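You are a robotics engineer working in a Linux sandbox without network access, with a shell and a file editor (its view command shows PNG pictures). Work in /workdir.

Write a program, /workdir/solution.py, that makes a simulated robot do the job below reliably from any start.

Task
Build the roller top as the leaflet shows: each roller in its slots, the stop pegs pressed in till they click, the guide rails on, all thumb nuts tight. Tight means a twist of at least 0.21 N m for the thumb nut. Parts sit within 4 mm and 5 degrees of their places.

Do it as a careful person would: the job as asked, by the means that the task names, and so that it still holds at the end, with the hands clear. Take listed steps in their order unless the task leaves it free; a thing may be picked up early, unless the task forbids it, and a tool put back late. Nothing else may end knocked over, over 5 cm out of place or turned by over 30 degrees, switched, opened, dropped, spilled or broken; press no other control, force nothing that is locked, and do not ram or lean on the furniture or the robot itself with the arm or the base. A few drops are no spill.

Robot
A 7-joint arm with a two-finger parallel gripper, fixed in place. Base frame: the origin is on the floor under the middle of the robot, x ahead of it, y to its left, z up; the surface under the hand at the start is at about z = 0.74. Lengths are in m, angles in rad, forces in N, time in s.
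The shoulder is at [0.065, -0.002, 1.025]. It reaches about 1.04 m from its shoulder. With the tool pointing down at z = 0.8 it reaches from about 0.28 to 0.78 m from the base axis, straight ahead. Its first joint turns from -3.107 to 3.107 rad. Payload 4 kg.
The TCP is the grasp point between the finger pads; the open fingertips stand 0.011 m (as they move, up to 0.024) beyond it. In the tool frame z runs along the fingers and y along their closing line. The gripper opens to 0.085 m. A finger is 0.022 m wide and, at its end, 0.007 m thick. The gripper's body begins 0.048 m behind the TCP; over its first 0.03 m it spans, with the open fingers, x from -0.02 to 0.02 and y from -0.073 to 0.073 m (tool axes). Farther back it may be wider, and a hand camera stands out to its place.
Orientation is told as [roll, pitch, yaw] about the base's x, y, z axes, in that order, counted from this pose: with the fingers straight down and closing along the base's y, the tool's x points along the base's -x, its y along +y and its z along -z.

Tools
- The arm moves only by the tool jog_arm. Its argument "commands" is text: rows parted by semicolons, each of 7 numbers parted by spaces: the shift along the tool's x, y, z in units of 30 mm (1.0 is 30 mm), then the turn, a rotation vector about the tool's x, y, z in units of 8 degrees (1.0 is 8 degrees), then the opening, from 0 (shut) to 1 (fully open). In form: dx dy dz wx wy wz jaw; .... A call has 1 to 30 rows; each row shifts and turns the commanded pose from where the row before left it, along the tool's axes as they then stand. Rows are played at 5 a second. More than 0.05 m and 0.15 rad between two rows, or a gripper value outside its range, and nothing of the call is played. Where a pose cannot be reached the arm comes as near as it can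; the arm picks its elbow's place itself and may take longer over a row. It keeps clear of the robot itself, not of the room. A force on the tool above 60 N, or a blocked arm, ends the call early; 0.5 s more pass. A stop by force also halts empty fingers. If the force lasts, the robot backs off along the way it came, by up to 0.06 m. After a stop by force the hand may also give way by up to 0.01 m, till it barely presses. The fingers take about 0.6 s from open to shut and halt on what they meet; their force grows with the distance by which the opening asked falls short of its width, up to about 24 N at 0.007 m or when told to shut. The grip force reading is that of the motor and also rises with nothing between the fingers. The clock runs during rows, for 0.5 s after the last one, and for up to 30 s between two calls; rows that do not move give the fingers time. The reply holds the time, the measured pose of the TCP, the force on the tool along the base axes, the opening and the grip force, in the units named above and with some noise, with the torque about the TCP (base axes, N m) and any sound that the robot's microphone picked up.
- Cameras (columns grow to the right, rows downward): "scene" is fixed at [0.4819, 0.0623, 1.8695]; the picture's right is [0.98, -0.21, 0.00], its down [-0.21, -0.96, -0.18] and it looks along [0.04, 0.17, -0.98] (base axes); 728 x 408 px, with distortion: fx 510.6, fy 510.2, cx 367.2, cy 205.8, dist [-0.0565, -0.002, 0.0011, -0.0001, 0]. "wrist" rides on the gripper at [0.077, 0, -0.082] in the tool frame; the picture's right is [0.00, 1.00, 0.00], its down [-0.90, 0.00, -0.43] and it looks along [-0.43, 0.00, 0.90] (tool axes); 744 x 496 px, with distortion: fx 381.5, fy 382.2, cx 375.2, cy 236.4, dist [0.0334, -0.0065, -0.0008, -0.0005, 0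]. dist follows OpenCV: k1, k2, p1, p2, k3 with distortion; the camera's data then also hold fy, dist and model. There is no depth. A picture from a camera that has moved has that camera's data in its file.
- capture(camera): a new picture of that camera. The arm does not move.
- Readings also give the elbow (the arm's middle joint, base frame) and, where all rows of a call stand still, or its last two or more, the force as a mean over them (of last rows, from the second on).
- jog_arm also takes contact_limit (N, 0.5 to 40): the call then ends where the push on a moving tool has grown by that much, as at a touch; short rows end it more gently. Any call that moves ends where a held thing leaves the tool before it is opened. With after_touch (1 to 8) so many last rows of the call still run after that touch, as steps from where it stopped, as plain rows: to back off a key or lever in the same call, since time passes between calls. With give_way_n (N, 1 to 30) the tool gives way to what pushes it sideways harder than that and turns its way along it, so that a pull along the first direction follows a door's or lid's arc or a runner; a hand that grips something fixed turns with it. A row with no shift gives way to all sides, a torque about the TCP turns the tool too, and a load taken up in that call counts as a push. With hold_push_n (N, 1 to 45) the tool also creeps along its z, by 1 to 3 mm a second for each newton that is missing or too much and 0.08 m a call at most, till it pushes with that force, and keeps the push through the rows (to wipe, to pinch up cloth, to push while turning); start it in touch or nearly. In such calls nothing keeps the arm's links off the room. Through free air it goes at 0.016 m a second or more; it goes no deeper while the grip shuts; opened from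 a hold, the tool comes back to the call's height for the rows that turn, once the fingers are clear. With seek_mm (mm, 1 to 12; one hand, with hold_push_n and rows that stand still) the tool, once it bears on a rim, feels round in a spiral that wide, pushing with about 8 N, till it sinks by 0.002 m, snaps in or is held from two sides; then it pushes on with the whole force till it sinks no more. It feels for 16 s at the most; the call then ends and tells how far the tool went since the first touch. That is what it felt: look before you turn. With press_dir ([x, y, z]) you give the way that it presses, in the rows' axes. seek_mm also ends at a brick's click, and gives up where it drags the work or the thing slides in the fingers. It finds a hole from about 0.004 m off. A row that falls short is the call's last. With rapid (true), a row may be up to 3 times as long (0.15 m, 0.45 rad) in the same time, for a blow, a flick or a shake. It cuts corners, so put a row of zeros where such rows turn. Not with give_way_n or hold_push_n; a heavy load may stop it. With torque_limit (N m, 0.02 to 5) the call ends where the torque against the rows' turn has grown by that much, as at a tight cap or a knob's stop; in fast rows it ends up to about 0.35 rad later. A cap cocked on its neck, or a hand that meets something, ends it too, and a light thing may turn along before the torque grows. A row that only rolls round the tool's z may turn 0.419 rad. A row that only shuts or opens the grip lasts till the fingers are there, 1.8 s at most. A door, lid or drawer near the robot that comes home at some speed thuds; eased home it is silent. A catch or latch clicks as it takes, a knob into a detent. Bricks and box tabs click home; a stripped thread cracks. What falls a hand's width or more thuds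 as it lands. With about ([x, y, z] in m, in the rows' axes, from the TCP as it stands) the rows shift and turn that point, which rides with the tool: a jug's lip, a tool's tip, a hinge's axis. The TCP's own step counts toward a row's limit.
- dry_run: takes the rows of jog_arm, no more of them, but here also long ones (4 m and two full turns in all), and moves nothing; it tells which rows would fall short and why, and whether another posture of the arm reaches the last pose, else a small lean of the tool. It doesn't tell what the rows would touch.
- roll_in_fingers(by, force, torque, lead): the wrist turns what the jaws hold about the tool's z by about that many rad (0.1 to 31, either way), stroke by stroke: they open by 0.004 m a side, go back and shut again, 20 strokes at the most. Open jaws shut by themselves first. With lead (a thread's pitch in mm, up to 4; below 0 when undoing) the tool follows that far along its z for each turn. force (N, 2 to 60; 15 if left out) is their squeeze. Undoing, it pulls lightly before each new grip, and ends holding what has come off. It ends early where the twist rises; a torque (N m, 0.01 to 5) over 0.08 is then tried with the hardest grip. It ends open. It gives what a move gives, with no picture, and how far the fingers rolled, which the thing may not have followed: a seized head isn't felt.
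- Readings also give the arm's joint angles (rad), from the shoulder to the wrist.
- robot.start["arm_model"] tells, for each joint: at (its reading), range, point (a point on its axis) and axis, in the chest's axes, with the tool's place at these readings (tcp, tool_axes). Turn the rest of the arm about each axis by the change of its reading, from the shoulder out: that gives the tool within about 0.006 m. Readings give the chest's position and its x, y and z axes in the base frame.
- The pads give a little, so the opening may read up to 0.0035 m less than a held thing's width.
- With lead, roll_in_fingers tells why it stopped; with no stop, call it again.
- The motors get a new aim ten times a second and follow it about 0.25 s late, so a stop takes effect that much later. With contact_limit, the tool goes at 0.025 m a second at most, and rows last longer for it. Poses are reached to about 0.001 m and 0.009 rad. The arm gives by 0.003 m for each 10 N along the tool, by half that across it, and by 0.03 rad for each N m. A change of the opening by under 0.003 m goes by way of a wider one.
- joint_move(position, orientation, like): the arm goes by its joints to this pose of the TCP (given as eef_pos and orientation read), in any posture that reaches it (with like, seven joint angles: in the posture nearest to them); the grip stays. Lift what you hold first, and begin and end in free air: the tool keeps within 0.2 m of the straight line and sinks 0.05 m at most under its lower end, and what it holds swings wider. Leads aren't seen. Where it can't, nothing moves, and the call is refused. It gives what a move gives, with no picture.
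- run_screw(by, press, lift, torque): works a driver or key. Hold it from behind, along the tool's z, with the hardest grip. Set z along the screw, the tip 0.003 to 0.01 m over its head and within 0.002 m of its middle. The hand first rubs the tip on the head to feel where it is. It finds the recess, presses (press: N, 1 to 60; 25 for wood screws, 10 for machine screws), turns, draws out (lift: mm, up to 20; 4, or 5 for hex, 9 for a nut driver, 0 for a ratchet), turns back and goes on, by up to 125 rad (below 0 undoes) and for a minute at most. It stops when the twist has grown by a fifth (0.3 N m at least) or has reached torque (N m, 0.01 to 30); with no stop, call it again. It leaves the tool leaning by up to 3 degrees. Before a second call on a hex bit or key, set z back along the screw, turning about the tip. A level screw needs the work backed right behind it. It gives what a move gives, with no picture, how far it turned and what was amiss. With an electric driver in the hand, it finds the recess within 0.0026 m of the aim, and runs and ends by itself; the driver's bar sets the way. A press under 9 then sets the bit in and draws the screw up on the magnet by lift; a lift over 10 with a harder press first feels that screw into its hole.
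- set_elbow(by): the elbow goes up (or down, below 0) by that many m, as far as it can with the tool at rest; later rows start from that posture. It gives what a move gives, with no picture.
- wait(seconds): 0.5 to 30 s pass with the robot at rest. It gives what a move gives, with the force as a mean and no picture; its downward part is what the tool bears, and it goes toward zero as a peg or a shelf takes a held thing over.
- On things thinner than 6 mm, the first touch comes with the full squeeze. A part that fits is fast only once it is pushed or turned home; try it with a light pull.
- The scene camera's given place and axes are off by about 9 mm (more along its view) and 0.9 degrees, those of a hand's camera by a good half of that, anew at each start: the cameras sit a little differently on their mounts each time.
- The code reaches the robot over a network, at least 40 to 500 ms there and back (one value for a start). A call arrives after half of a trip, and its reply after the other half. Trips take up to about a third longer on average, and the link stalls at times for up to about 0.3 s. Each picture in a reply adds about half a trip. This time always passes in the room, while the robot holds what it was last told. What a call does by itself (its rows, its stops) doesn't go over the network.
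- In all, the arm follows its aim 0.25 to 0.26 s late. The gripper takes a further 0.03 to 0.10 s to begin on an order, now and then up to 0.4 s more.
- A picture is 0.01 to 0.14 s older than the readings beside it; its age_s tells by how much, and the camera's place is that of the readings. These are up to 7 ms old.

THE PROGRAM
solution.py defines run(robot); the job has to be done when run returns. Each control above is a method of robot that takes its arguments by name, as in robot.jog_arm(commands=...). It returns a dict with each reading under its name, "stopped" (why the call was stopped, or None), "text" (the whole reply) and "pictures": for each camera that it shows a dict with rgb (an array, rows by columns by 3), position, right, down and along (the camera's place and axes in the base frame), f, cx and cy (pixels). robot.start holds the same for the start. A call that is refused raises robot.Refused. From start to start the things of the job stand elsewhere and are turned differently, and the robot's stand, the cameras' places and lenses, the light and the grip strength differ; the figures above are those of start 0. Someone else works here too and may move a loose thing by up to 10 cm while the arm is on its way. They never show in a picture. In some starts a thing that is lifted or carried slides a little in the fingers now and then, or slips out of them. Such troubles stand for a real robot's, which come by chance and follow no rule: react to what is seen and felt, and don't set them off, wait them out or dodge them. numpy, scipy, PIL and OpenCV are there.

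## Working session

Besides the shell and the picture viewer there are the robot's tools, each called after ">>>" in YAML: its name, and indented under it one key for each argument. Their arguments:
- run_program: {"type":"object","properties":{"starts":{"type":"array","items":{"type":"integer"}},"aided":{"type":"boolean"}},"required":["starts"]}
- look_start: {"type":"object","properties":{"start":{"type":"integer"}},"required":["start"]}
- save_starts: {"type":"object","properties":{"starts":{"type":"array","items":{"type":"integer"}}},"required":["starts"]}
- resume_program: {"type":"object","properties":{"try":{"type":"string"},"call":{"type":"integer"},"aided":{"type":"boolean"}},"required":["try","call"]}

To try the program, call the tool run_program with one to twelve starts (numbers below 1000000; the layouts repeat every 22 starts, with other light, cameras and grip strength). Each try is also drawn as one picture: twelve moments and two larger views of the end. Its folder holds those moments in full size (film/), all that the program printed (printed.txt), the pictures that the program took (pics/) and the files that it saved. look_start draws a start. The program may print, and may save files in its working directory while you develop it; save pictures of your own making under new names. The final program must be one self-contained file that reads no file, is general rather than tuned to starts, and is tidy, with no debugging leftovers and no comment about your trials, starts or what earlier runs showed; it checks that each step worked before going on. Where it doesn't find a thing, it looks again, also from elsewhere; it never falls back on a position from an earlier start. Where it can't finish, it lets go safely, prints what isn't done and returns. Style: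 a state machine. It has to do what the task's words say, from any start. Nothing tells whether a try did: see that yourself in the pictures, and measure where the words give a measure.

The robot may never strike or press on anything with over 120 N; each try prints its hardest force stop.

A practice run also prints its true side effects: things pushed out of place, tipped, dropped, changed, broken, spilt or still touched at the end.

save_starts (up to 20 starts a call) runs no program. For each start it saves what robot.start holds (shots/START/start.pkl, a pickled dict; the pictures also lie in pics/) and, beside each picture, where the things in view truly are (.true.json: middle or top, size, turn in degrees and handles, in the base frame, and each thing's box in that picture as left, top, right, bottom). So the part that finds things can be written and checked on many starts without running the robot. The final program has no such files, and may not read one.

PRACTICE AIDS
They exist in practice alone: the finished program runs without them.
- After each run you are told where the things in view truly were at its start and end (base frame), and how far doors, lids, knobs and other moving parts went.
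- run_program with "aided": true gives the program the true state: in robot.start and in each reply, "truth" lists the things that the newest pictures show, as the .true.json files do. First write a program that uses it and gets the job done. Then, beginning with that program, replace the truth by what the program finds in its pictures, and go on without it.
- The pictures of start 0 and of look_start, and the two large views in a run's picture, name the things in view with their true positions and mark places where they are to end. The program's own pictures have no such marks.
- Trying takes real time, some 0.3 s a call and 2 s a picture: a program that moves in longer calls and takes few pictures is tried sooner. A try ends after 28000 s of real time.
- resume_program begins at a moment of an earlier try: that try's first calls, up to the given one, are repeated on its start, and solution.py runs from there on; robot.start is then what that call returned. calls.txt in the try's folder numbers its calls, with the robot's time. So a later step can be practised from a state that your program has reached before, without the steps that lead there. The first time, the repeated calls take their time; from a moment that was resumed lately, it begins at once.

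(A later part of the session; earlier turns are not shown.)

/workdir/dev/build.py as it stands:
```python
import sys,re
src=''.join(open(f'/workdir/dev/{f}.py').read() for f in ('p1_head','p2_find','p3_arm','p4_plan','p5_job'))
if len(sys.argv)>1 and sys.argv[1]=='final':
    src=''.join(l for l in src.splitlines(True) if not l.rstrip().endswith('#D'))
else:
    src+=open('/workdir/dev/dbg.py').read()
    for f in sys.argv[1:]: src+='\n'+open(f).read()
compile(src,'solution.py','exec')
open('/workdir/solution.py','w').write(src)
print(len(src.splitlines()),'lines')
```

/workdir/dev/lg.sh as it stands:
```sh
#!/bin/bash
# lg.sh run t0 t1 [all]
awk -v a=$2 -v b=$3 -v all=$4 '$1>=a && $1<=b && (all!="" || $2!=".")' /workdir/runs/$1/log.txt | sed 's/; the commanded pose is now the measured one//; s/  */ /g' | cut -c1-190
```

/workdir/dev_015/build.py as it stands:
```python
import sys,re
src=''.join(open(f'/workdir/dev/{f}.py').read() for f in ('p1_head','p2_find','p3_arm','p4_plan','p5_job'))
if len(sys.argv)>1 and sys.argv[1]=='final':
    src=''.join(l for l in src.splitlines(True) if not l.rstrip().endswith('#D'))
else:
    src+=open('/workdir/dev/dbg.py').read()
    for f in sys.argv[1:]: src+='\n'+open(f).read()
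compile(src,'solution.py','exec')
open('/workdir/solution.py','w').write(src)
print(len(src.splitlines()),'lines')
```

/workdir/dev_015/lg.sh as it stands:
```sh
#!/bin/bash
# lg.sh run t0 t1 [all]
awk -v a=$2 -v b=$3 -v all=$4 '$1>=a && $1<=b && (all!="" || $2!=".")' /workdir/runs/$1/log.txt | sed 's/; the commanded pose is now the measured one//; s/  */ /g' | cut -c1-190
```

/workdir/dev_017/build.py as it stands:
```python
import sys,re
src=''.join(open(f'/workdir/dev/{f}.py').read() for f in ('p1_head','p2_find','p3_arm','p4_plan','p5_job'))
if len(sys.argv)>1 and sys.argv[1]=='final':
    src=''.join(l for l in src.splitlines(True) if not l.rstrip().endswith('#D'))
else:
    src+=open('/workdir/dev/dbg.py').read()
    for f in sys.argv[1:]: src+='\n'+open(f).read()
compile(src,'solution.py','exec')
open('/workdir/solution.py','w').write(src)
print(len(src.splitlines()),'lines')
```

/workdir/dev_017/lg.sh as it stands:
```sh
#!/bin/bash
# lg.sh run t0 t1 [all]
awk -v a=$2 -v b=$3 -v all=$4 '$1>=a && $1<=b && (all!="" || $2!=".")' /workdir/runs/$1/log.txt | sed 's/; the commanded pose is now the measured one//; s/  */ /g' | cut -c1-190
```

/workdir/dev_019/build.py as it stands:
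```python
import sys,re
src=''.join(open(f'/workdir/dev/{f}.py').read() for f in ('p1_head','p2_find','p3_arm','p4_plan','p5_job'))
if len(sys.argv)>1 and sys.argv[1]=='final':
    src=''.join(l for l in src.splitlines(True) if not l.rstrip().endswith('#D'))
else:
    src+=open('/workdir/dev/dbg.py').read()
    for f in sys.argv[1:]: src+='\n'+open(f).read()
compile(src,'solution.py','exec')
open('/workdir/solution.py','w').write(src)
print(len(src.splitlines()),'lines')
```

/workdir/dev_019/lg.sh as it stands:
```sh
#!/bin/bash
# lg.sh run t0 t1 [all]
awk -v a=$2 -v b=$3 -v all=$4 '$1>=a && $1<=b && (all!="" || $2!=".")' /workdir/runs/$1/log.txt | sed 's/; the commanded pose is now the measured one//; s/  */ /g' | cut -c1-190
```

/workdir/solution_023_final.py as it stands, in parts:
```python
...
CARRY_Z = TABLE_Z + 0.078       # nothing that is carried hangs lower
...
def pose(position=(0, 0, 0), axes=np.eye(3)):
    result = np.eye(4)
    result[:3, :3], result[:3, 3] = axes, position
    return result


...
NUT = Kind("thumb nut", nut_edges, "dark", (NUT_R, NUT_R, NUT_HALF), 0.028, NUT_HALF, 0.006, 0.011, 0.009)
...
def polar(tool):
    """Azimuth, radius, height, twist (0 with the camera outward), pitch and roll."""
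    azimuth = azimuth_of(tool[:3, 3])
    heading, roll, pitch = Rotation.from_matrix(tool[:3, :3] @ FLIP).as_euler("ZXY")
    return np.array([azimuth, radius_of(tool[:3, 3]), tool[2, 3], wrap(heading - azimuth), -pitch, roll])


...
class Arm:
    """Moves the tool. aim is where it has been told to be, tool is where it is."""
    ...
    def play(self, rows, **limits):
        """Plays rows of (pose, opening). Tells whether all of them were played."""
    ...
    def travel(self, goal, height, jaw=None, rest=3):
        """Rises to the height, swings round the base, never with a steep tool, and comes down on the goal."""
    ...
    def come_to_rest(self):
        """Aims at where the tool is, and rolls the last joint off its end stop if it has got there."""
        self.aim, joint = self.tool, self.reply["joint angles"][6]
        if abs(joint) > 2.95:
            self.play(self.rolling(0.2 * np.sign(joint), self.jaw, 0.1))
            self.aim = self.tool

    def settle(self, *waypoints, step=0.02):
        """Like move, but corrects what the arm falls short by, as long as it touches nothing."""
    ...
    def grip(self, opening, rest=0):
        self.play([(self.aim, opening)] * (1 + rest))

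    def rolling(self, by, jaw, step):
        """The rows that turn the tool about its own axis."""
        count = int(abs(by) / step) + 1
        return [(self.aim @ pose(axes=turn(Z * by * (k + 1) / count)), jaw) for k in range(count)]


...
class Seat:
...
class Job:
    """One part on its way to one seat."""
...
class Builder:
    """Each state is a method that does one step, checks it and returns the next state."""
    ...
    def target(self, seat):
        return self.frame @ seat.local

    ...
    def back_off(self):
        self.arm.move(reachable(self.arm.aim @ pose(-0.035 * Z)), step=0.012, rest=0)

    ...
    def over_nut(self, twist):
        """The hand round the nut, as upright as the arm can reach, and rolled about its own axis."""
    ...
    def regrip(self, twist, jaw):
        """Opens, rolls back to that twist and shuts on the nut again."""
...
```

```bash
cd /workdir && grep -n "guide rail" runs/024_start308/log.txt | cut -c1-150 | head -20; sed -n 1,400p runs/023_start308/calls.txt | awk '$0 ~ /./' | sed -n 195,262p | cut -c1-150
```

```text
46:  43.1 cand guide rail 0.9608 0.8806 273 [0.5066 0.1291 0.747]
47:  43.1 cand guide rail 0.9302 0.8587 383 [0.5489 0.1694 0.7468]
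409: 398.9 job guide rail the left wall 1.14 [0.4345 0.4943 0.7675 1.95 0 -0] 0.034 [0.619 0.7094 0.8027 1.86 -0 0] [-0.056 -0 0.0207]
410: 398.9 == PICK (guide rail the left wall)
421: 415.8 == ALIGN (guide rail the left wall)
427: 419.2 == PLACE (guide rail the left wall)
438: 430.7 job guide rail the right wall 1.07 [0.185 0.4964 0.7677 -0.9266 -0 -0] 0.034 [0.377 0.6197 0.8027 -1.04 -0 0] [-0.056 0 0.0207]
439: 430.7 == PICK (guide rail the right wall)
449: 445.0 == ALIGN (guide rail the right wall)
455: 448.4 == PLACE (guide rail the right wall)
195 385.8 s jog_arm
196 385.9 s capture
197 388.8 s jog_arm
198 388.9 s capture
199 396.8 s jog_arm
200 396.9 s capture
201 398.8 s jog_arm
202 398.9 s capture
203 400.1 s jog_arm
204 401.1 s jog_arm
205 403.2 s jog_arm
206 404.2 s jog_arm
207 406.5 s jog_arm
208 408.2 s set_elbow
209 411.6 s jog_arm
210 411.7 s capture
211 413.5 s jog_arm
212 414.3 s jog_arm
213 415.3 s jog_arm
214 416.2 s jog_arm
215 419.0 s jog_arm
216 420.4 s jog_arm
217 423.6 s jog_arm
218 425.9 s jog_arm
219 427.9 s jog_arm
220 427.9 s capture
221 429.8 s jog_arm
222 430.6 s jog_arm
223 431.6 s jog_arm
224 434.5 s jog_arm
225 435.9 s jog_arm
226 439.1 s jog_arm
227 441.3 s jog_arm
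228 443.3 s jog_arm
229 443.4 s capture
230 445.2 s jog_arm
231 446.9 s jog_arm
232 448.1 s jog_arm
233 451.0 s jog_arm
234 452.4 s jog_arm
235 455.7 s jog_arm
236 458.1 s jog_arm
237 460.3 s jog_arm
238 460.4 s capture
239 462.2 s jog_arm
240 463.4 s jog_arm
241 464.4 s jog_arm
242 467.5 s jog_arm
243 468.9 s jog_arm
244 472.1 s jog_arm
245 475.2 s jog_arm
246 479.0 s jog_arm
247 481.7 s jog_arm
248 483.1 s jog_arm
249 484.3 s jog_arm
250 487.5 s jog_arm
251 487.6 s capture
252 491.5 s jog_arm
253 491.6 s capture
254 495.5 s jog_arm
255 495.6 s capture
256 511.2 s jog_arm
257 512.2 s jog_arm
258 512.3 s capture
259 514.1 s jog_arm
260 514.2 s capture
261 516.4 s jog_arm
262 517.6 s jog_arm
```

```bash
cd /workdir && for f in runs/01[789]*/log.txt runs/02[0124]*/log.txt; do echo $(grep -h " TIGHT (" $f | sed 's/[()]//g' | awk '{s+=$6;n++; t=t" "$5} END{if(n)print s/n, t}') $f; done | sort -n | grep -v "^runs" | head -6; dev/lg.sh 024_start309 0 2000 all | grep -A6 "== TIGHTEN" | cut -c1-170 | head -32; tail -3 runs/024_start309/calls.txt
```

```text
19.875 0.25 0.26 0.24 0.19 runs/021_start190/log.txt
20.35 0.25 0.23 0.23 0.14 runs/021_start188/log.txt
20.75 0.18 0.23 0.2 0.18 runs/017_start136/log.txt
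21.22 0.15 0.03 0.17 0.28 0.23 runs/024_start307/log.txt
21.72 0.21 0.02 0.15 0.28 0.18 runs/017_start142/log.txt
22.62 0.24 0.25 0.15 0.01 0.2 runs/022_start199/log.txt
 612.9 == TIGHTEN (thumb nut the front left stud)
 616.5 . [0.4294 -0.5913 0.8139] e [1.00 0 0.1 -0.1 -1.00 3.00] F [0.3 0.2 0.3] T [0.01 -0.01 0.06] o 0.0279 35.70 
 619.6 . {'torque_limit': 0.27} [0.429 -0.5918 0.8139] e [0.6 -0.5 0.1 3.00 1.80 573.00] F [1.10 0.2 -0.1] T [-0.01 0.01 -0.25] o 0.0275 36.20 stopped in row 8: the torqu
 622.5 . [0.4281 -0.5908 0.8142] e [-0.9 1.00 0.3 0.9 0.1 11.70] F [-0.8 1.10 0.5] T [0.1 -0.05 -0.12] o 0.0275 35.50 
 625.7 . {'torque_limit': 0.675} [0.4285 -0.5923 0.8138] e [-0.5 -0.5 -0.1 0.7 -2.60 15.70] F [-0.6 -0.3 2.50] T [0.06 0.17 0.34] o 0.0275 36.20 
 625.7 TIGHT (0.06 0.17 0.34) 36.20 None
 626.9 . [0.4285 -0.5923 0.8137] e [-0.5 -0.5 -0.2 0.7 -2.60 5.70] F [0.2 -0.4 -0.3] T [-0.01 0.01 -0.02] o 0.0384 0.1 
--
 761.7 == TIGHTEN (thumb nut the rear left stud)
 764.7 . [0.6004 -0.4019 0.8158] e [-0.6 0.2 0.2 -2.30 1.30 11.60] F [-0.4 0.4 0.1] T [-0.03 -0.06 0.11] o 0.0273 36.00 
 766.6 . {'torque_limit': 0.27} [0.6004 -0.4017 0.8157] e [-0.6 0.4 0.1 -4.30 1.40 931.60] F [-0.7 0.8 -0.3] T [0.2 -0.06 -0.18] o 0.0273 35.50 stopped in row 4: the torq
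 769.6 . [0.5998 -0.4016 0.8156] e [-0.6 0.1 -0.1 0.2 -3.00 7.60] F [0.1 0.1 0.4] T [-0.04 0.06 0.02] o 0.0282 36.40 
 774.0 . {'torque_limit': 0.675} [0.601 -0.4019 0.8141] e [0.6 -0.2 -1.60 3.50 -2.20 13.60] F [-0.3 0.6 -0.9] T [0.04 -0.07 0.19] o 0.0274 35.70 
 774.0 TIGHT (0.04 -0.07 0.19) 35.70 None
 775.2 . [0.6008 -0.4019 0.8154] e [0.4 -0.2 -0.3 3.50 -2.20 12.60] F [-0.2 0.2 -0.5] T [-0.04 0.03 0] o 0.038 0 
--
 948.4 == TIGHTEN (thumb nut the front right stud)
 951.9 . [0.3199 -0.4926 0.8142] e [-1.30 -0.5 -0.1 -1.50 -2.60 3.20] F [-0.5 -0.4 0.5] T [-0.06 -0.03 0.06] o 0.0278 35.40 
 954.9 . {'torque_limit': 0.27} [0.3209 -0.4926 0.8142] e [-0.3 -0.5 -0.1 -5.30 -4.00 679.20] F [0.5 0.3 -1.20] T [-0.05 -0.01 -0.2] o 0.0273 35.80 stopped in row 6: the 
 957.6 . [0.3214 -0.4931 0.8147] e [0.5 -0.5 0.5 -0.8 0.3 5.10] F [-0.2 -0.2 0.4] T [0.02 0.05 0.01] o 0.0273 36.00 
 962.0 . {'torque_limit': 0.675} [0.3211 -0.4922 0.814] e [0.2 0.4 -0.2 -3.60 -0.6 17.10] F [1.00 -1.00 0.2] T [-0.03 0.02 0.4] o 0.0276 35.70 
 962.0 TIGHT (-0.03 0.02 0.4) 35.70 None
 963.2 . [0.3212 -0.4922 0.8141] e [0.3 0.4 -0.1 -3.70 -1.60 6.10] F [-0 0.4 -0] T [0 0.02 -0.01] o 0.0384 0 
--
1093.9 == TIGHTEN (thumb nut the rear right stud)
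1097.3 . [0.494 -0.304 0.8157] e [0.2 1.20 0 -0.4 2.60 6.50] F [-0.3 0 0.3] T [0.03 -0.01 0.01] o 0.0276 35.10 
1099.2 . {'torque_limit': 0.27} [0.4941 -0.3042 0.8157] e [0.3 1.00 0 -3.70 3.10 794.50] F [1.10 0.3 0.2] T [0 0.03 -0.2] o 0.0276 36.20 stopped in row 5: the torque grew
1101.7 . [0.4938 -0.3041 0.8155] e [-0.3 0.1 -0.2 3.60 -0.3 11.80] F [-0.5 0.5 0.3] T [0.24 -0.01 -0.04] o 0.0282 35.80 
1105.3 . {'torque_limit': 0.675} [0.4936 -0.3036 0.8142] e [-0.5 0.6 -1.50 -1.10 -0.6 15.60] F [1.00 0.4 0.1] T [0.02 -0.09 0.32] o 0.0271 35.80 
1105.3 TIGHT (0.02 -0.09 0.32) 35.80 None
1106.5 . [0.4936 -0.3039 0.8153] e [-0.5 0.3 -0.4 -1.10 -0.6 13.60] F [0 0.1 -0.4] T [0 0 0] o 0.0381 0.1 
433 1116.3 s jog_arm
434 1116.6 s capture
435 1121.4 s jog_arm
```

```bash
cd /workdir && tail -2 runs/024_start307/calls.txt; cat > dev/x_twist.py <<'E'
def run(robot):
    b = Builder.__new__(Builder); arm = b.arm = Arm(robot)
    def truth():
        return robot.capture(camera='wrist')['truth'] + robot.capture(camera='scene')['truth']
    nuts = []
    for t in truth():
        if t['name'] == 'thumb nut' and all(np.linalg.norm(t['centre'] - n) > 0.01 for n in nuts): nuts.append(np.array(t['centre']))
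    print(len(nuts))
    for k, c in enumerate(nuts):
        b.frame = pose(c); b.job = Job(None, Seat('x', NUT, pose()))
        arm.travel(b.over_nut(0) @ pose(-0.04 * Z), CARRY_Z + 0.035, NUT.width + 0.014)
        arm.settle(b.over_nut(0))
        arm.grip(0, 2)
        for way in (1, -1):
            out = []
            for i in range(14 if way > 0 else 20):
                arm.play(arm.rolling(way * 0.03, 0, 0.1) )
                tz = np.mean([robot.wait(seconds=0.5)['wrist_torque'][2] for _ in range(2)])
                t = min([t for t in robot.capture(camera='wrist')['truth'] if t['name'] == 'thumb nut'], key=lambda t: np.linalg.norm(t['centre'] - c))
                out.append('%.2f/%d' % (tz, t['yaw']))
            print(k, way, arm.reply['grasp_force'], ' '.join(out))
            arm.grip(NUT.width + 0.01, 2); arm.grip(0, 2)
        arm.grip(NUT.width + 0.014, 2); b.back_off()
E
python3 dev/build.py dev/x_twist.py
```

```text
424 1019.1 s capture
425 1023.6 s jog_arm
1933 lines
```

>>> resume_program:
  try: "024_start307"
  call: 425
  aided: true

```text
start 307: the program crashed; ended at 1324 s after 442 calls; force stops 0; side effects: rt roller0 is still touched; rt roller2 is still touched; picture: runs/025_start307/film.png
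truly, at the start (base frame, m): roller frame middle [0.585, 0.336, 0.77], turned -43.0 degrees; plain roller middle [0.299, 0.636, 0.76], turned -38.0 degrees; plain roller middle [0.393, 0.562, 0.76], turned -38.0 degrees; plain roller middle [0.782, 0.159, 0.76], turned -43.0 degrees; brake roller middle [0.441, 0.526, 0.76], turned -38.0 degrees; plain roller middle [0.87, 0.078, 0.76], turned -43.0 degrees; plain roller middle [0.346, 0.599, 0.76], turned -38.0 degrees; brake roller middle [0.826, 0.119, 0.76], turned -43.0 degrees; guide rail middle [0.411, 0.224, 0.748], turned -45.0 degrees; guide rail middle [0.494, 0.263, 0.748], turned -46.0 degrees; thumb nut middle [0.322, 0.411, 0.748], turned 63.0 degrees; thumb nut middle [0.244, 0.358, 0.748], turned -107.0 degrees; thumb nut middle [0.12, 0.495, 0.748], turned 40.0 degrees; thumb nut middle [0.249, 0.479, 0.748], turned 128.0 degrees; stop peg middle [0.462, 0.226, 0.765], turned -60.0 degrees; stop peg middle [0.693, 0.06, 0.765], turned -145.0 degrees
truly, at the end (base frame, m): roller frame middle [0.581, 0.334, 0.77], turned -42.0 degrees; plain roller middle [0.47, 0.436, 0.764], turned -42.0 degrees; plain roller middle [0.601, 0.317, 0.764], turned -42.0 degrees; plain roller middle [0.504, 0.405, 0.764], turned -42.0 degrees; brake roller middle [0.666, 0.257, 0.764], turned -42.0 degrees; plain roller middle [0.635, 0.288, 0.764], turned -42.0 degrees; plain roller middle [0.536, 0.376, 0.764], turned -42.0 degrees; brake roller middle [0.569, 0.347, 0.764], turned -42.0 degrees; guide rail middle [0.63, 0.388, 0.782], turned -42.0 degrees; guide rail middle [0.494, 0.263, 0.748], turned -46.0 degrees; thumb nut middle [0.322, 0.411, 0.748], turned 74.0 degrees; thumb nut middle [0.244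, 0.359, 0.748], turned -95.0 degrees; thumb nut middle [0.12, 0.496, 0.748], turned 50.0 degrees; thumb nut middle [0.52, 0.458, 0.779], turned 140.0 degrees; stop peg middle [0.681, 0.208, 0.78], turned -73.0 degrees; stop peg middle [0.718, 0.249, 0.777], turned -127.0 degrees
4
0 1 21.3 -0.02/62 -0.01/60 0.01/58 0.01/57 -0.01/55 0.01/53 -0.01/51 0.01/50 -0.02/48 -0.01/46 0.01/45 0.03/43 -0.01/41 0.01/39
0 -1 20.8 -0.01/41 0.02/43 0.01/44 -0.01/46 -0.01/48 0.01/50 -0.01/52 0.01/53 0.01/55 0.01/57 0.01/58 -0.01/60 0.01/62 -0.01/63 0.01/65 -0.01/67 0.02/69 0.02/70 -0.01/72 0.01/74
1 1 20.5 0.02/-107 -0.01/-109 -0.01/-111 -0.01/-112 0.00/-114 0.01/-116 0.01/-118 -0.01/-120 -0.01/-121 -0.01/-123 0.01/-125 0.01/-126 -0.01/-128 -0.01/-130
1 -1 20.8 0.01/-128 0.01/-127 -0.01/-125 0.01/-123 -0.01/-121 0.01/-120 0.01/-118 0.00/-116 -0.01/-114 0.01/-112 0.03/-111 0.00/-109 -0.01/-108 0.01/-106 0.01/-104 -0.01/-102 0.00/-100 -0.01/-99 0.03/-97 0.01/-95
2 1 20.5 -0.01/38 0.01/37 -0.01/35 -0.01/33 0.01/31 -0.01/30 0.01/28 0.00/26 0.00/24 -0.04/23 0.02/21 -0.01/19 0.02/17 0.00/16
2 -1 20.6 0.01/17 -0.01/19 0.01/21 -0.03/22 0.00/24 -0.02/26 -0.01/28 -0.01/29 0.01/31 -0.01/33 -0.02/35 -0.03/36 0.00/38 0.01/40 0.00/41 0.01/43 -0.01/45 0.01/47 0.01/48 0.01/50
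Traceback (most recent call last):
  File "solution.py", line 1922, in run
    arm.settle(b.over_nut(0))
    ~~~~~~~~~~^^^^^^^^^^^^^^^
  File "solution.py", line 1075, in settle
    raise Trouble("the hand has met something")
<run_path>.Trouble: the hand has met something
```

```bash
cd /workdir && sed -i 's/^    b = Builder.__new__(Builder); arm = b.arm = Arm(robot)/    b = Builder(robot); b.run(); arm = b.arm/' dev/x_twist.py && python3 dev/build.py dev/x_twist.py
```

```text
1933 lines
```

>>> run_program:
  starts: [190,188]
  aided: true

```text
start 190: the program ran to its end; ended at 1875 s after 1030 calls; force stops 0; side effects: none; picture: runs/026_start190/film.png
truly, at the start (base frame, m): roller frame middle [0.482, 0.302, 0.77], turned -42.0 degrees; plain roller middle [0.216, 0.617, 0.76], turned -56.0 degrees; plain roller middle [0.283, 0.518, 0.76], turned -56.0 degrees; plain roller middle [0.626, 0.069, 0.76], turned -39.0 degrees; brake roller middle [0.316, 0.468, 0.76], turned -56.0 degrees; plain roller middle [0.72, -0.006, 0.76], turned -39.0 degrees; plain roller middle [0.249, 0.567, 0.76], turned -56.0 degrees; brake roller middle [0.673, 0.031, 0.76], turned -39.0 degrees; guide rail middle [0.355, 0.085, 0.748], turned -52.0 degrees; guide rail middle [0.323, 0.271, 0.748], turned -43.0 degrees; thumb nut middle [0.052, 0.461, 0.748], turned -119.0 degrees; thumb nut middle [0.199, 0.724, 0.748], turned 68.0 degrees; thumb nut middle [0.19, 0.319, 0.748], turned -10.0 degrees; thumb nut middle [0.062, 0.548, 0.748], turned 115.0 degrees; stop peg middle [0.843, 0.117, 0.765], turned -16.0 degrees; stop peg middle [0.625, -0.101, 0.765], turned -155.0 degrees
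truly, at the end (base frame, m): roller frame middle [0.482, 0.302, 0.77], turned -42.0 degrees; plain roller middle [0.371, 0.403, 0.764], turned -42.0 degrees; plain roller middle [0.435, 0.343, 0.764], turned -42.0 degrees; plain roller middle [0.501, 0.284, 0.764], turned -42.0 degrees; brake roller middle [0.567, 0.226, 0.764], turned -42.0 degrees; plain roller middle [0.402, 0.373, 0.764], turned -42.0 degrees; plain roller middle [0.534, 0.255, 0.764], turned -42.0 degrees; brake roller middle [0.468, 0.313, 0.764], turned -42.0 degrees; guide rail middle [0.433, 0.248, 0.782], turned -42.0 degrees; guide rail middle [0.53, 0.356, 0.782], turned -42.0 degrees; thumb nut middle [0.528, 0.163, 0.798], turned 132.0 degrees; thumb nut middle [0.625, 0.27, 0.798], turned -41.0 degrees; thumb nut middle [0.338, 0.334, 0.798], turned -63.0 degrees; thumb nut middle [0.435, 0.442, 0.798], turned 28.0 degrees; stop peg middle [0.618, 0.217, 0.777], turned 1.0 degrees; stop peg middle [0.58, 0.176, 0.777], turned -121.0 degrees
The roller top is built.
4
0 1 19.9 0.10/126 0.10/126 0.18/126 0.11/125 0.21/125 -0.08/125 0.13/125 0.10/125 0.10/125 0.15/124 0.25/124 0.14/124 0.18/123 0.15/123
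0 -1 19.8 0.05/123 0.09/123 -0.01/123 -0.03/123 -0.16/124 -0.05/124 -0.12/124 -0.03/125 -0.07/125 0.01/125 -0.07/126 -0.04/126 -0.14/126 -0.02/127 -0.10/127 -0.06/127 -0.15/128 -0.01/129 -0.03/130 0.04/132
1 1 19.8 0.04/-49 0.11/-49 0.05/-50 0.06/-50 0.11/-50 0.01/-50 0.04/-50 0.06/-51 0.04/-51 0.08/-51 0.07/-51 0.14/-52 0.06/-53 0.07/-53
1 -1 20.1 -0.01/-53 -0.01/-53 -0.07/-53 -0.01/-53 -0.04/-52 -0.08/-52 -0.04/-52 -0.09/-51 -0.04/-51 -0.02/-51 -0.04/-50 -0.11/-50 -0.03/-50 -0.10/-49 -0.10/-48 -0.02/-47 -0.01/-45 -0.04/-44 -0.01/-43 -0.01/-41
2 1 19.3 0.17/-66 -0.02/-67 0.02/-67 -0.03/-67 0.07/-67 0.15/-67 0.08/-67 0.14/-68 0.04/-68 0.15/-68 -0.02/-68 0.18/-68 0.18/-69 0.10/-69
2 -1 19.5 0.01/-69 0.10/-69 0.00/-69 -0.08/-69 -0.08/-69 0.00/-68 -0.10/-68 0.10/-68 -0.01/-67 -0.04/-67 0.03/-67 -0.01/-66 0.08/-66 -0.04/-66 0.00/-66 0.10/-66 -0.07/-65 -0.02/-65 0.00/-64 -0.08/-63
3 1 19.9 0.03/25 0.09/25 0.06/25 0.02/25 0.14/24 0.13/24 0.07/24 0.17/24 0.20/23 0.09/23 0.17/23 0.10/23 0.04/22 0.06/22
3 -1 19.5 -0.01/22 -0.01/22 0.09/22 0.07/23 -0.05/23 0.05/23 0.01/23 -0.08/23 -0.09/24 -0.12/24 -0.13/25 -0.01/25 0.03/25 -0.14/26 0.01/26 0.01/26 -0.03/27 -0.07/27 -0.08/27 0.06/28

start 188: the program ran to its end; ended at 1552 s after 1001 calls; force stops 0; side effects: none; picture: runs/026_start188/film.png
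truly, at the start (base frame, m): roller frame middle [0.503, 0.388, 0.77], turned -38.0 degrees; plain roller middle [0.213, 0.714, 0.76], turned -28.0 degrees; plain roller middle [0.318, 0.657, 0.76], turned -28.0 degrees; plain roller middle [0.668, 0.21, 0.76], turned -33.0 degrees; brake roller middle [0.371, 0.628, 0.76], turned -28.0 degrees; plain roller middle [0.768, 0.144, 0.76], turned -33.0 degrees; plain roller middle [0.266, 0.686, 0.76], turned -28.0 degrees; brake roller middle [0.718, 0.177, 0.76], turned -33.0 degrees; guide rail middle [0.331, 0.281, 0.748], turned 130.0 degrees; guide rail middle [0.365, 0.32, 0.748], turned -45.0 degrees; thumb nut middle [0.145, 0.572, 0.748], turned 61.0 degrees; thumb nut middle [0.238, 0.493, 0.748], turned 15.0 degrees; thumb nut middle [0.112, 0.531, 0.748], turned 5.0 degrees; thumb nut middle [0.156, 0.446, 0.748], turned 100.0 degrees; stop peg middle [0.527, 0.073, 0.765], turned 2.0 degrees; stop peg middle [0.493, 0.159, 0.765], turned -91.0 degrees
truly, at the end (base frame, m): roller frame middle [0.503, 0.388, 0.77], turned -38.0 degrees; plain roller middle [0.383, 0.48, 0.764], turned -38.0 degrees; plain roller middle [0.453, 0.426, 0.764], turned -38.0 degrees; plain roller middle [0.523, 0.373, 0.764], turned -38.0 degrees; brake roller middle [0.488, 0.399, 0.764], turned -38.0 degrees; plain roller middle [0.559, 0.345, 0.764], turned -38.0 degrees; plain roller middle [0.418, 0.453, 0.764], turned -38.0 degrees; brake roller middle [0.593, 0.318, 0.764], turned -38.0 degrees; guide rail middle [0.547, 0.446, 0.782], turned 142.0 degrees; guide rail middle [0.458, 0.332, 0.782], turned -38.0 degrees; thumb nut middle [0.649, 0.367, 0.798], turned 11.0 degrees; thumb nut middle [0.56, 0.253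, 0.798], turned -71.0 degrees; thumb nut middle [0.446, 0.524, 0.798], turned -15.0 degrees; thumb nut middle [0.357, 0.409, 0.798], turned 44.0 degrees; roller rest middle [0.29, 0.673, 0.745], turned -28.0 degrees; peg block middle [0.598, 0.074, 0.751], turned -45.0 degrees
PICK: the guide rail is not where it was
The roller top is built.
4
0 1 20.8 0.10/-12 0.13/-12 0.07/-12 -0.01/-12 0.12/-12 0.04/-12 0.10/-12 0.07/-13 0.09/-13 0.15/-13 0.17/-14 0.12/-14 0.07/-14 0.11/-15
0 -1 21.1 -0.06/-14 -0.04/-14 -0.11/-13 -0.09/-13 -0.02/-12 0.02/-11 -0.06/-10 -0.06/-9 -0.06/-7 -0.08/-6 -0.06/-4 -0.01/-3 0.01/-1 -0.02/1 -0.01/2 -0.03/4 -0.03/6 -0.01/7 0.02/9 -0.03/11
1 1 21.0 0.21/-76 0.24/-76 0.12/-77 0.09/-78 0.09/-78 0.08/-79 0.15/-79 0.14/-79 0.15/-79 0.05/-79 0.12/-80 0.08/-80 0.07/-80 0.04/-80
1 -1 20.9 0.01/-79 -0.06/-79 -0.10/-79 -0.02/-78 -0.07/-78 -0.13/-77 -0.04/-77 -0.03/-77 -0.08/-76 -0.07/-76 -0.01/-76 -0.10/-76 0.10/-76 -0.04/-76 0.00/-75 0.00/-75 -0.04/-74 -0.17/-73 -0.07/-72 -0.15/-71
2 1 20.7 0.14/-40 0.10/-41 0.13/-41 0.06/-41 0.10/-41 0.01/-41 0.07/-41 0.08/-41 0.04/-41 0.14/-42 -0.01/-42 0.08/-42 0.08/-42 0.12/-42
2 -1 21.0 -0.04/-42 -0.05/-42 -0.15/-41 -0.07/-40 -0.10/-39 -0.10/-38 -0.16/-36 -0.06/-35 -0.08/-33 -0.01/-32 -0.01/-30 -0.09/-28 -0.04/-27 -0.07/-25 -0.05/-23 -0.01/-22 0.00/-20 0.00/-18 -0.06/-17 0.01/-15
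3 1 20.8 0.30/40 0.28/40 0.12/40 0.15/39 0.05/39 0.08/39 0.06/39 0.02/38 0.14/38 0.08/38 0.01/38 0.06/38 0.06/38 0.01/38
3 -1 20.7 -0.08/38 -0.11/39 -0.03/39 -0.02/39 -0.15/40 -0.07/40 0.06/40 -0.07/40 0.01/40 0.01/40 0.00/40 -0.05/40 0.01/41 0.07/41 0.03/41 -0.07/41 -0.08/42 -0.06/42 -0.09/43 -0.07/44
```

```bash
cd /workdir; cat > dev/x_twist.py <<'E'
def run(robot):
    b = Builder(robot); b.run(); arm = b.arm
    for k, seat in enumerate([s for s in b.seats if s.kind is NUT]):
        b.job = Job(None, seat); c = b.target(seat)[:3, 3]
        def yaw():
            return min([t for t in robot.capture(camera='wrist')['truth'] if t['name'] == 'thumb nut'], key=lambda t: np.linalg.norm(t['centre'] - c))['yaw']
        def rel():
            return -((yaw() - y0 + 180) % 360 - 180)
        def loosen():
            arm.grip(NUT.width + 0.014, 2); arm.come_to_rest(); arm.settle(b.over_nut(polar(arm.tool)[3]))
            for _ in range(5):
                b.regrip(-0.5, 0); arm.play(arm.rolling(-1.0, 0, 0.1))
                if rel() < -50: break
            return rel()
        arm.travel(b.over_nut(0) @ pose(-0.04 * Z), CARRY_Z + 0.035, NUT.width + 0.014)
        y0 = yaw()
        arm.settle(b.over_nut(0))
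        try:
            print(k, 'left at', y0, 'loosened to', loosen(), 'grip', arm.reply['grasp_force'])
            if k % 2 == 0:
                b.regrip(1.3, 0); out = []
                for i in range(36):
                    arm.play(arm.rolling(0.07, 0, 0.1)); tz = arm.reply['wrist_torque'][2]
                    out.append('%d:%.2f' % (rel(), tz))
                print('  steps', ' '.join(out))
                loosen(); out = []
                for limit in (0.05, 0.1, 0.15, 0.21, 0.27, 0.35):
                    b.regrip(1.0, 0)
                    free = arm.play(arm.rolling(2.4, 0, 0.04), torque_limit=limit)
                    out.append('%.2f>%d%s' % (limit, rel(), ' slip' * free))
                print('  limits', ' '.join(out))
            else:
                for torque in (0.15, 0.21, 0.3, 1.0):
                    arm.reply = robot.roll_in_fingers(by=4, torque=torque, lead=1); arm.aim, arm.jaw = arm.tool, arm.opening
                    print('  roll', torque, rel(), [l for l in arm.reply['text'].splitlines() if 'twist' in l or 'roll' in l or 'stop' in l])
        except Exception as e:
            print('failed', e)
        arm.come_to_rest(); arm.grip(NUT.width + 0.014, 2); b.back_off()
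E
python3 dev/build.py dev/x_twist.py; for f in runs/02[0124]*/log.txt; do echo $(grep -h " TIGHT (" $f | sed 's/[()]//g' | awk '{s+=$6;n++} END{if(n)print s/n}') $f; done | sort -n | tail -3
```

```text
1948 lines
35.65 runs/021_start193/log.txt
35.85 runs/024_start309/log.txt
38.725 runs/021_start192/log.txt
```

>>> run_program:
  starts: [188,309]
  aided: true

```text
start 188: the program ran to its end; ended at 1418 s after 683 calls; force stops 0; side effects: none; picture: runs/027_start188/film.png
truly, at the start (base frame, m): roller frame middle [0.503, 0.388, 0.77], turned -38.0 degrees; plain roller middle [0.213, 0.714, 0.76], turned -28.0 degrees; plain roller middle [0.318, 0.657, 0.76], turned -28.0 degrees; plain roller middle [0.668, 0.21, 0.76], turned -33.0 degrees; brake roller middle [0.371, 0.628, 0.76], turned -28.0 degrees; plain roller middle [0.768, 0.144, 0.76], turned -33.0 degrees; plain roller middle [0.266, 0.686, 0.76], turned -28.0 degrees; brake roller middle [0.718, 0.177, 0.76], turned -33.0 degrees; guide rail middle [0.331, 0.281, 0.748], turned 130.0 degrees; guide rail middle [0.365, 0.32, 0.748], turned -45.0 degrees; thumb nut middle [0.145, 0.572, 0.748], turned 61.0 degrees; thumb nut middle [0.238, 0.493, 0.748], turned 15.0 degrees; thumb nut middle [0.112, 0.531, 0.748], turned 5.0 degrees; thumb nut middle [0.156, 0.446, 0.748], turned 100.0 degrees; stop peg middle [0.527, 0.073, 0.765], turned 2.0 degrees; stop peg middle [0.493, 0.159, 0.765], turned -91.0 degrees
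truly, at the end (base frame, m): roller frame middle [0.503, 0.388, 0.77], turned -38.0 degrees; plain roller middle [0.383, 0.48, 0.764], turned -38.0 degrees; plain roller middle [0.454, 0.427, 0.764], turned -38.0 degrees; plain roller middle [0.523, 0.373, 0.764], turned -38.0 degrees; brake roller middle [0.488, 0.399, 0.764], turned -38.0 degrees; plain roller middle [0.558, 0.344, 0.764], turned -38.0 degrees; plain roller middle [0.418, 0.453, 0.764], turned -38.0 degrees; guide rail middle [0.458, 0.331, 0.782], turned 142.0 degrees; guide rail middle [0.547, 0.446, 0.782], turned -37.0 degrees; thumb nut middle [0.648, 0.367, 0.798], turned -19.0 degrees; thumb nut middle [0.56, 0.252, 0.798], turned -75.0 degrees; thumb nut middle [0.446, 0.524, 0.798], turned -43.0 degrees; thumb nut middle [0.357, 0.409, 0.798], turned 37.0 degrees; stop peg middle [0.611, 0.269, 0.777], turned -84.0 degrees; roller rest middle [0.29, 0.672, 0.745], turned -29.0 degrees; peg block middle [0.598, 0.074, 0.751], turned -45.0 degrees
The roller top is built.
0 left at -13.0 loosened to -55.0 grip 21.2
  steps -51:0.02 -47:0.05 -43:0.06 -39:0.05 -35:0.02 -31:0.04 -27:0.02 -23:0.08 -19:0.11 -16:0.16 -13:0.22 -11:0.23 -8:0.03 -6:0.23 -4:0.28 -2:0.32 -1:0.20 0:0.28 0:0.19 0:0.15 0:0.17 0:0.17 0:0.28 1:0.31 1:0.30 1:0.24 1:0.30 3:0.27 4:0.23 4:0.24 5:0.21 5:0.18 5:0.06 5:0.23 5:0.24 5:0.32
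  limits 0.05>-23 0.10>-19 0.15>-15 0.21>-11 0.27>2 slip 0.35>6 slip
1 left at -40.0 loosened to -104.0 grip 20.7
  roll 0.15 -13.0 ['fingers rolled: 1.222', 'stopped: the twist at the wrist rose to the torque asked for']
  roll 0.21 -9.0 ['fingers rolled: 0.017', 'stopped: the twist at the wrist rose to the torque asked for']
  roll 0.3 -3.0 ['fingers rolled: 0.017', 'stopped: the twist at the wrist rose to the torque asked for']
  roll 1.0 3.0 ['fingers rolled: 3.997']
2 left at -72.0 loosened to -55.0 grip 20.5
  steps -51:0.00 -47:0.03 -43:0.03 -39:-0.04 -35:-0.04 -32:0.00 -28:0.03 -24:0.07 -20:0.11 -15:0.10 -12:0.02 -8:0.21 -5:0.24 -2:0.24 -1:0.24 0:0.20 0:0.24 1:0.31 2:0.25 2:0.22 3:0.16 3:0.16 3:0.15 3:0.17 3:0.17 3:0.21 3:0.22 4:0.18 4:0.24 4:0.29 4:0.32 5:0.19 5:0.20 5:0.17 5:0.09 5:0.15
  limits 0.05>-25 0.10>-16 0.15>-12 0.21>-7 0.27>1 0.35>3
3 left at 39.0 loosened to -56.0 grip 21.2
  roll 0.15 -14.0 ['fingers rolled: 0.541', 'stopped: the twist at the wrist rose to the torque asked for']
  roll 0.21 -1.0 ['fingers rolled: 0.175', 'stopped: the twist at the wrist rose to the torque asked for']
  roll 0.3 -1.0 ['fingers rolled: 0.035', 'stopped: the twist at the wrist rose to the torque asked for']
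  roll 1.0 2.0 ['fingers rolled: 3.997']

start 309: the program ran to its end; ended at 1608 s after 693 calls; force stops 0; side effects: none; picture: runs/027_start309/film.png
truly, at the start (base frame, m): roller frame middle [0.461, -0.448, 0.77], turned -132.0 degrees; plain roller middle [0.77, -0.146, 0.76], turned -133.0 degrees; plain roller middle [0.688, -0.234, 0.76], turned -133.0 degrees; plain roller middle [0.244, -0.595, 0.76], turned -124.0 degrees; brake roller middle [0.647, -0.278, 0.76], turned -133.0 degrees; plain roller middle [0.177, -0.694, 0.76], turned -124.0 degrees; plain roller middle [0.729, -0.19, 0.76], turned -133.0 degrees; brake roller middle [0.211, -0.645, 0.76], turned -124.0 degrees; guide rail middle [0.324, -0.296, 0.748], turned -135.0 degrees; guide rail middle [0.356, -0.345, 0.748], turned -134.0 degrees; thumb nut middle [0.499, -0.176, 0.748], turned 100.0 degrees; thumb nut middle [0.626, -0.07, 0.748], turned -105.0 degrees; thumb nut middle [0.504, -0.053, 0.748], turned -28.0 degrees; thumb nut middle [0.583, -0.17, 0.748], turned 73.0 degrees; stop peg middle [0.147, -0.434, 0.765], turned 43.0 degrees; roller rest middle [0.708, -0.213, 0.745], turned -133.0 degrees
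truly, at the end (base frame, m): roller frame middle [0.461, -0.447, 0.77], turned -133.0 degrees; plain roller middle [0.563, -0.336, 0.764], turned -132.0 degrees; plain roller middle [0.503, -0.401, 0.764], turned -132.0 degrees; plain roller middle [0.443, -0.467, 0.764], turned -132.0 degrees; brake roller middle [0.384, -0.532, 0.764], turned -133.0 degrees; plain roller middle [0.412, -0.499, 0.764], turned -133.0 degrees; plain roller middle [0.532, -0.368, 0.764], turned -132.0 degrees; brake roller middle [0.473, -0.434, 0.764], turned -133.0 degrees; guide rail middle [0.514, -0.497, 0.782], turned -132.0 degrees; guide rail middle [0.408, -0.398, 0.782], turned -133.0 degrees; thumb nut middle [0.321, -0.493, 0.798], turned 14.0 degrees; thumb nut middle [0.428, -0.591, 0.798], turned 177.0 degrees; thumb nut middle [0.494, -0.304, 0.798], turned -86.0 degrees; thumb nut middle [0.601, -0.402, 0.798], turned 28.0 degrees; stop peg middle [0.334, -0.545, 0.777], turned 61.0 degrees; stop peg middle [0.375, -0.583, 0.777], turned -14.0 degrees
The roller top is built.
0 left at 171.0 loosened to -105.0 grip 36.1
  steps -101:0.04 -97:-0.01 -93:0.02 -89:0.03 -85:0.02 -81:0.02 -77:0.04 -73:0.04 -69:0.01 -64:0.04 -60:-0.02 -56:-0.01 -52:0.00 -48:0.03 -44:0.01 -40:0.01 -36:0.03 -32:0.02 -28:0.08 -24:0.10 -20:0.14 -16:0.22 -12:0.23 -8:0.32 -5:0.28 -3:0.39 -1:0.35 -1:0.34 -1:0.27 -1:0.21 -1:0.14 -1:0.18 -1:0.25 0:0.31 0:0.25 0:0.29
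  limits 0.05>-35 0.10>-23 0.15>-19 0.21>-16 0.27>-6 0.35>-6
1 left at 35.0 loosened to -58.0 grip 36.2
  roll 0.15 -9.0 ['fingers rolled: 0.663', 'stopped: the twist at the wrist rose to the torque asked for']
  roll 0.21 -1.0 ['fingers rolled: 0.0', 'stopped: the twist at the wrist rose to the torque asked for']
  roll 0.3 3.0 ['fingers rolled: 3.77', 'stopped: the twist at the wrist rose to the torque asked for']
  roll 1.0 7.0 ['fingers rolled: 3.997']
2 left at 18.0 loosened to -55.0 grip 35.9
  steps -51:0.01 -47:0.01 -43:0.02 -39:0.00 -35:0.00 -31:0.05 -27:0.10 -23:0.10 -19:0.06 -16:0.19 -12:0.23 -9:0.23 -8:0.27 -5:0.28 -3:0.34 -2:0.31 -2:0.38 -1:0.38 0:0.27 1:0.40 1:0.25 1:0.28 1:0.11 1:0.16 1:0.18 1:0.17 1:0.22 2:0.28 2:0.30 2:0.34 3:0.40 3:0.29 3:0.26 3:0.20 3:0.14 3:0.09
  limits 0.05>-29 0.10>-25 0.15>-19 0.21>-12 0.27>-8 0.35>4 slip
3 left at -83.0 loosened to -104.0 grip 36.0
  roll 0.15 -20.0 ['fingers rolled: 1.239', 'stopped: the twist at the wrist rose to the torque asked for']
  roll 0.21 -5.0 ['fingers rolled: 0.017', 'stopped: the twist at the wrist rose to the torque asked for']
  roll 0.3 -3.0 ['fingers rolled: 0.017', 'stopped: the twist at the wrist rose to the torque asked for']
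  roll 1.0 3.0 ['fingers rolled: 3.997']
```

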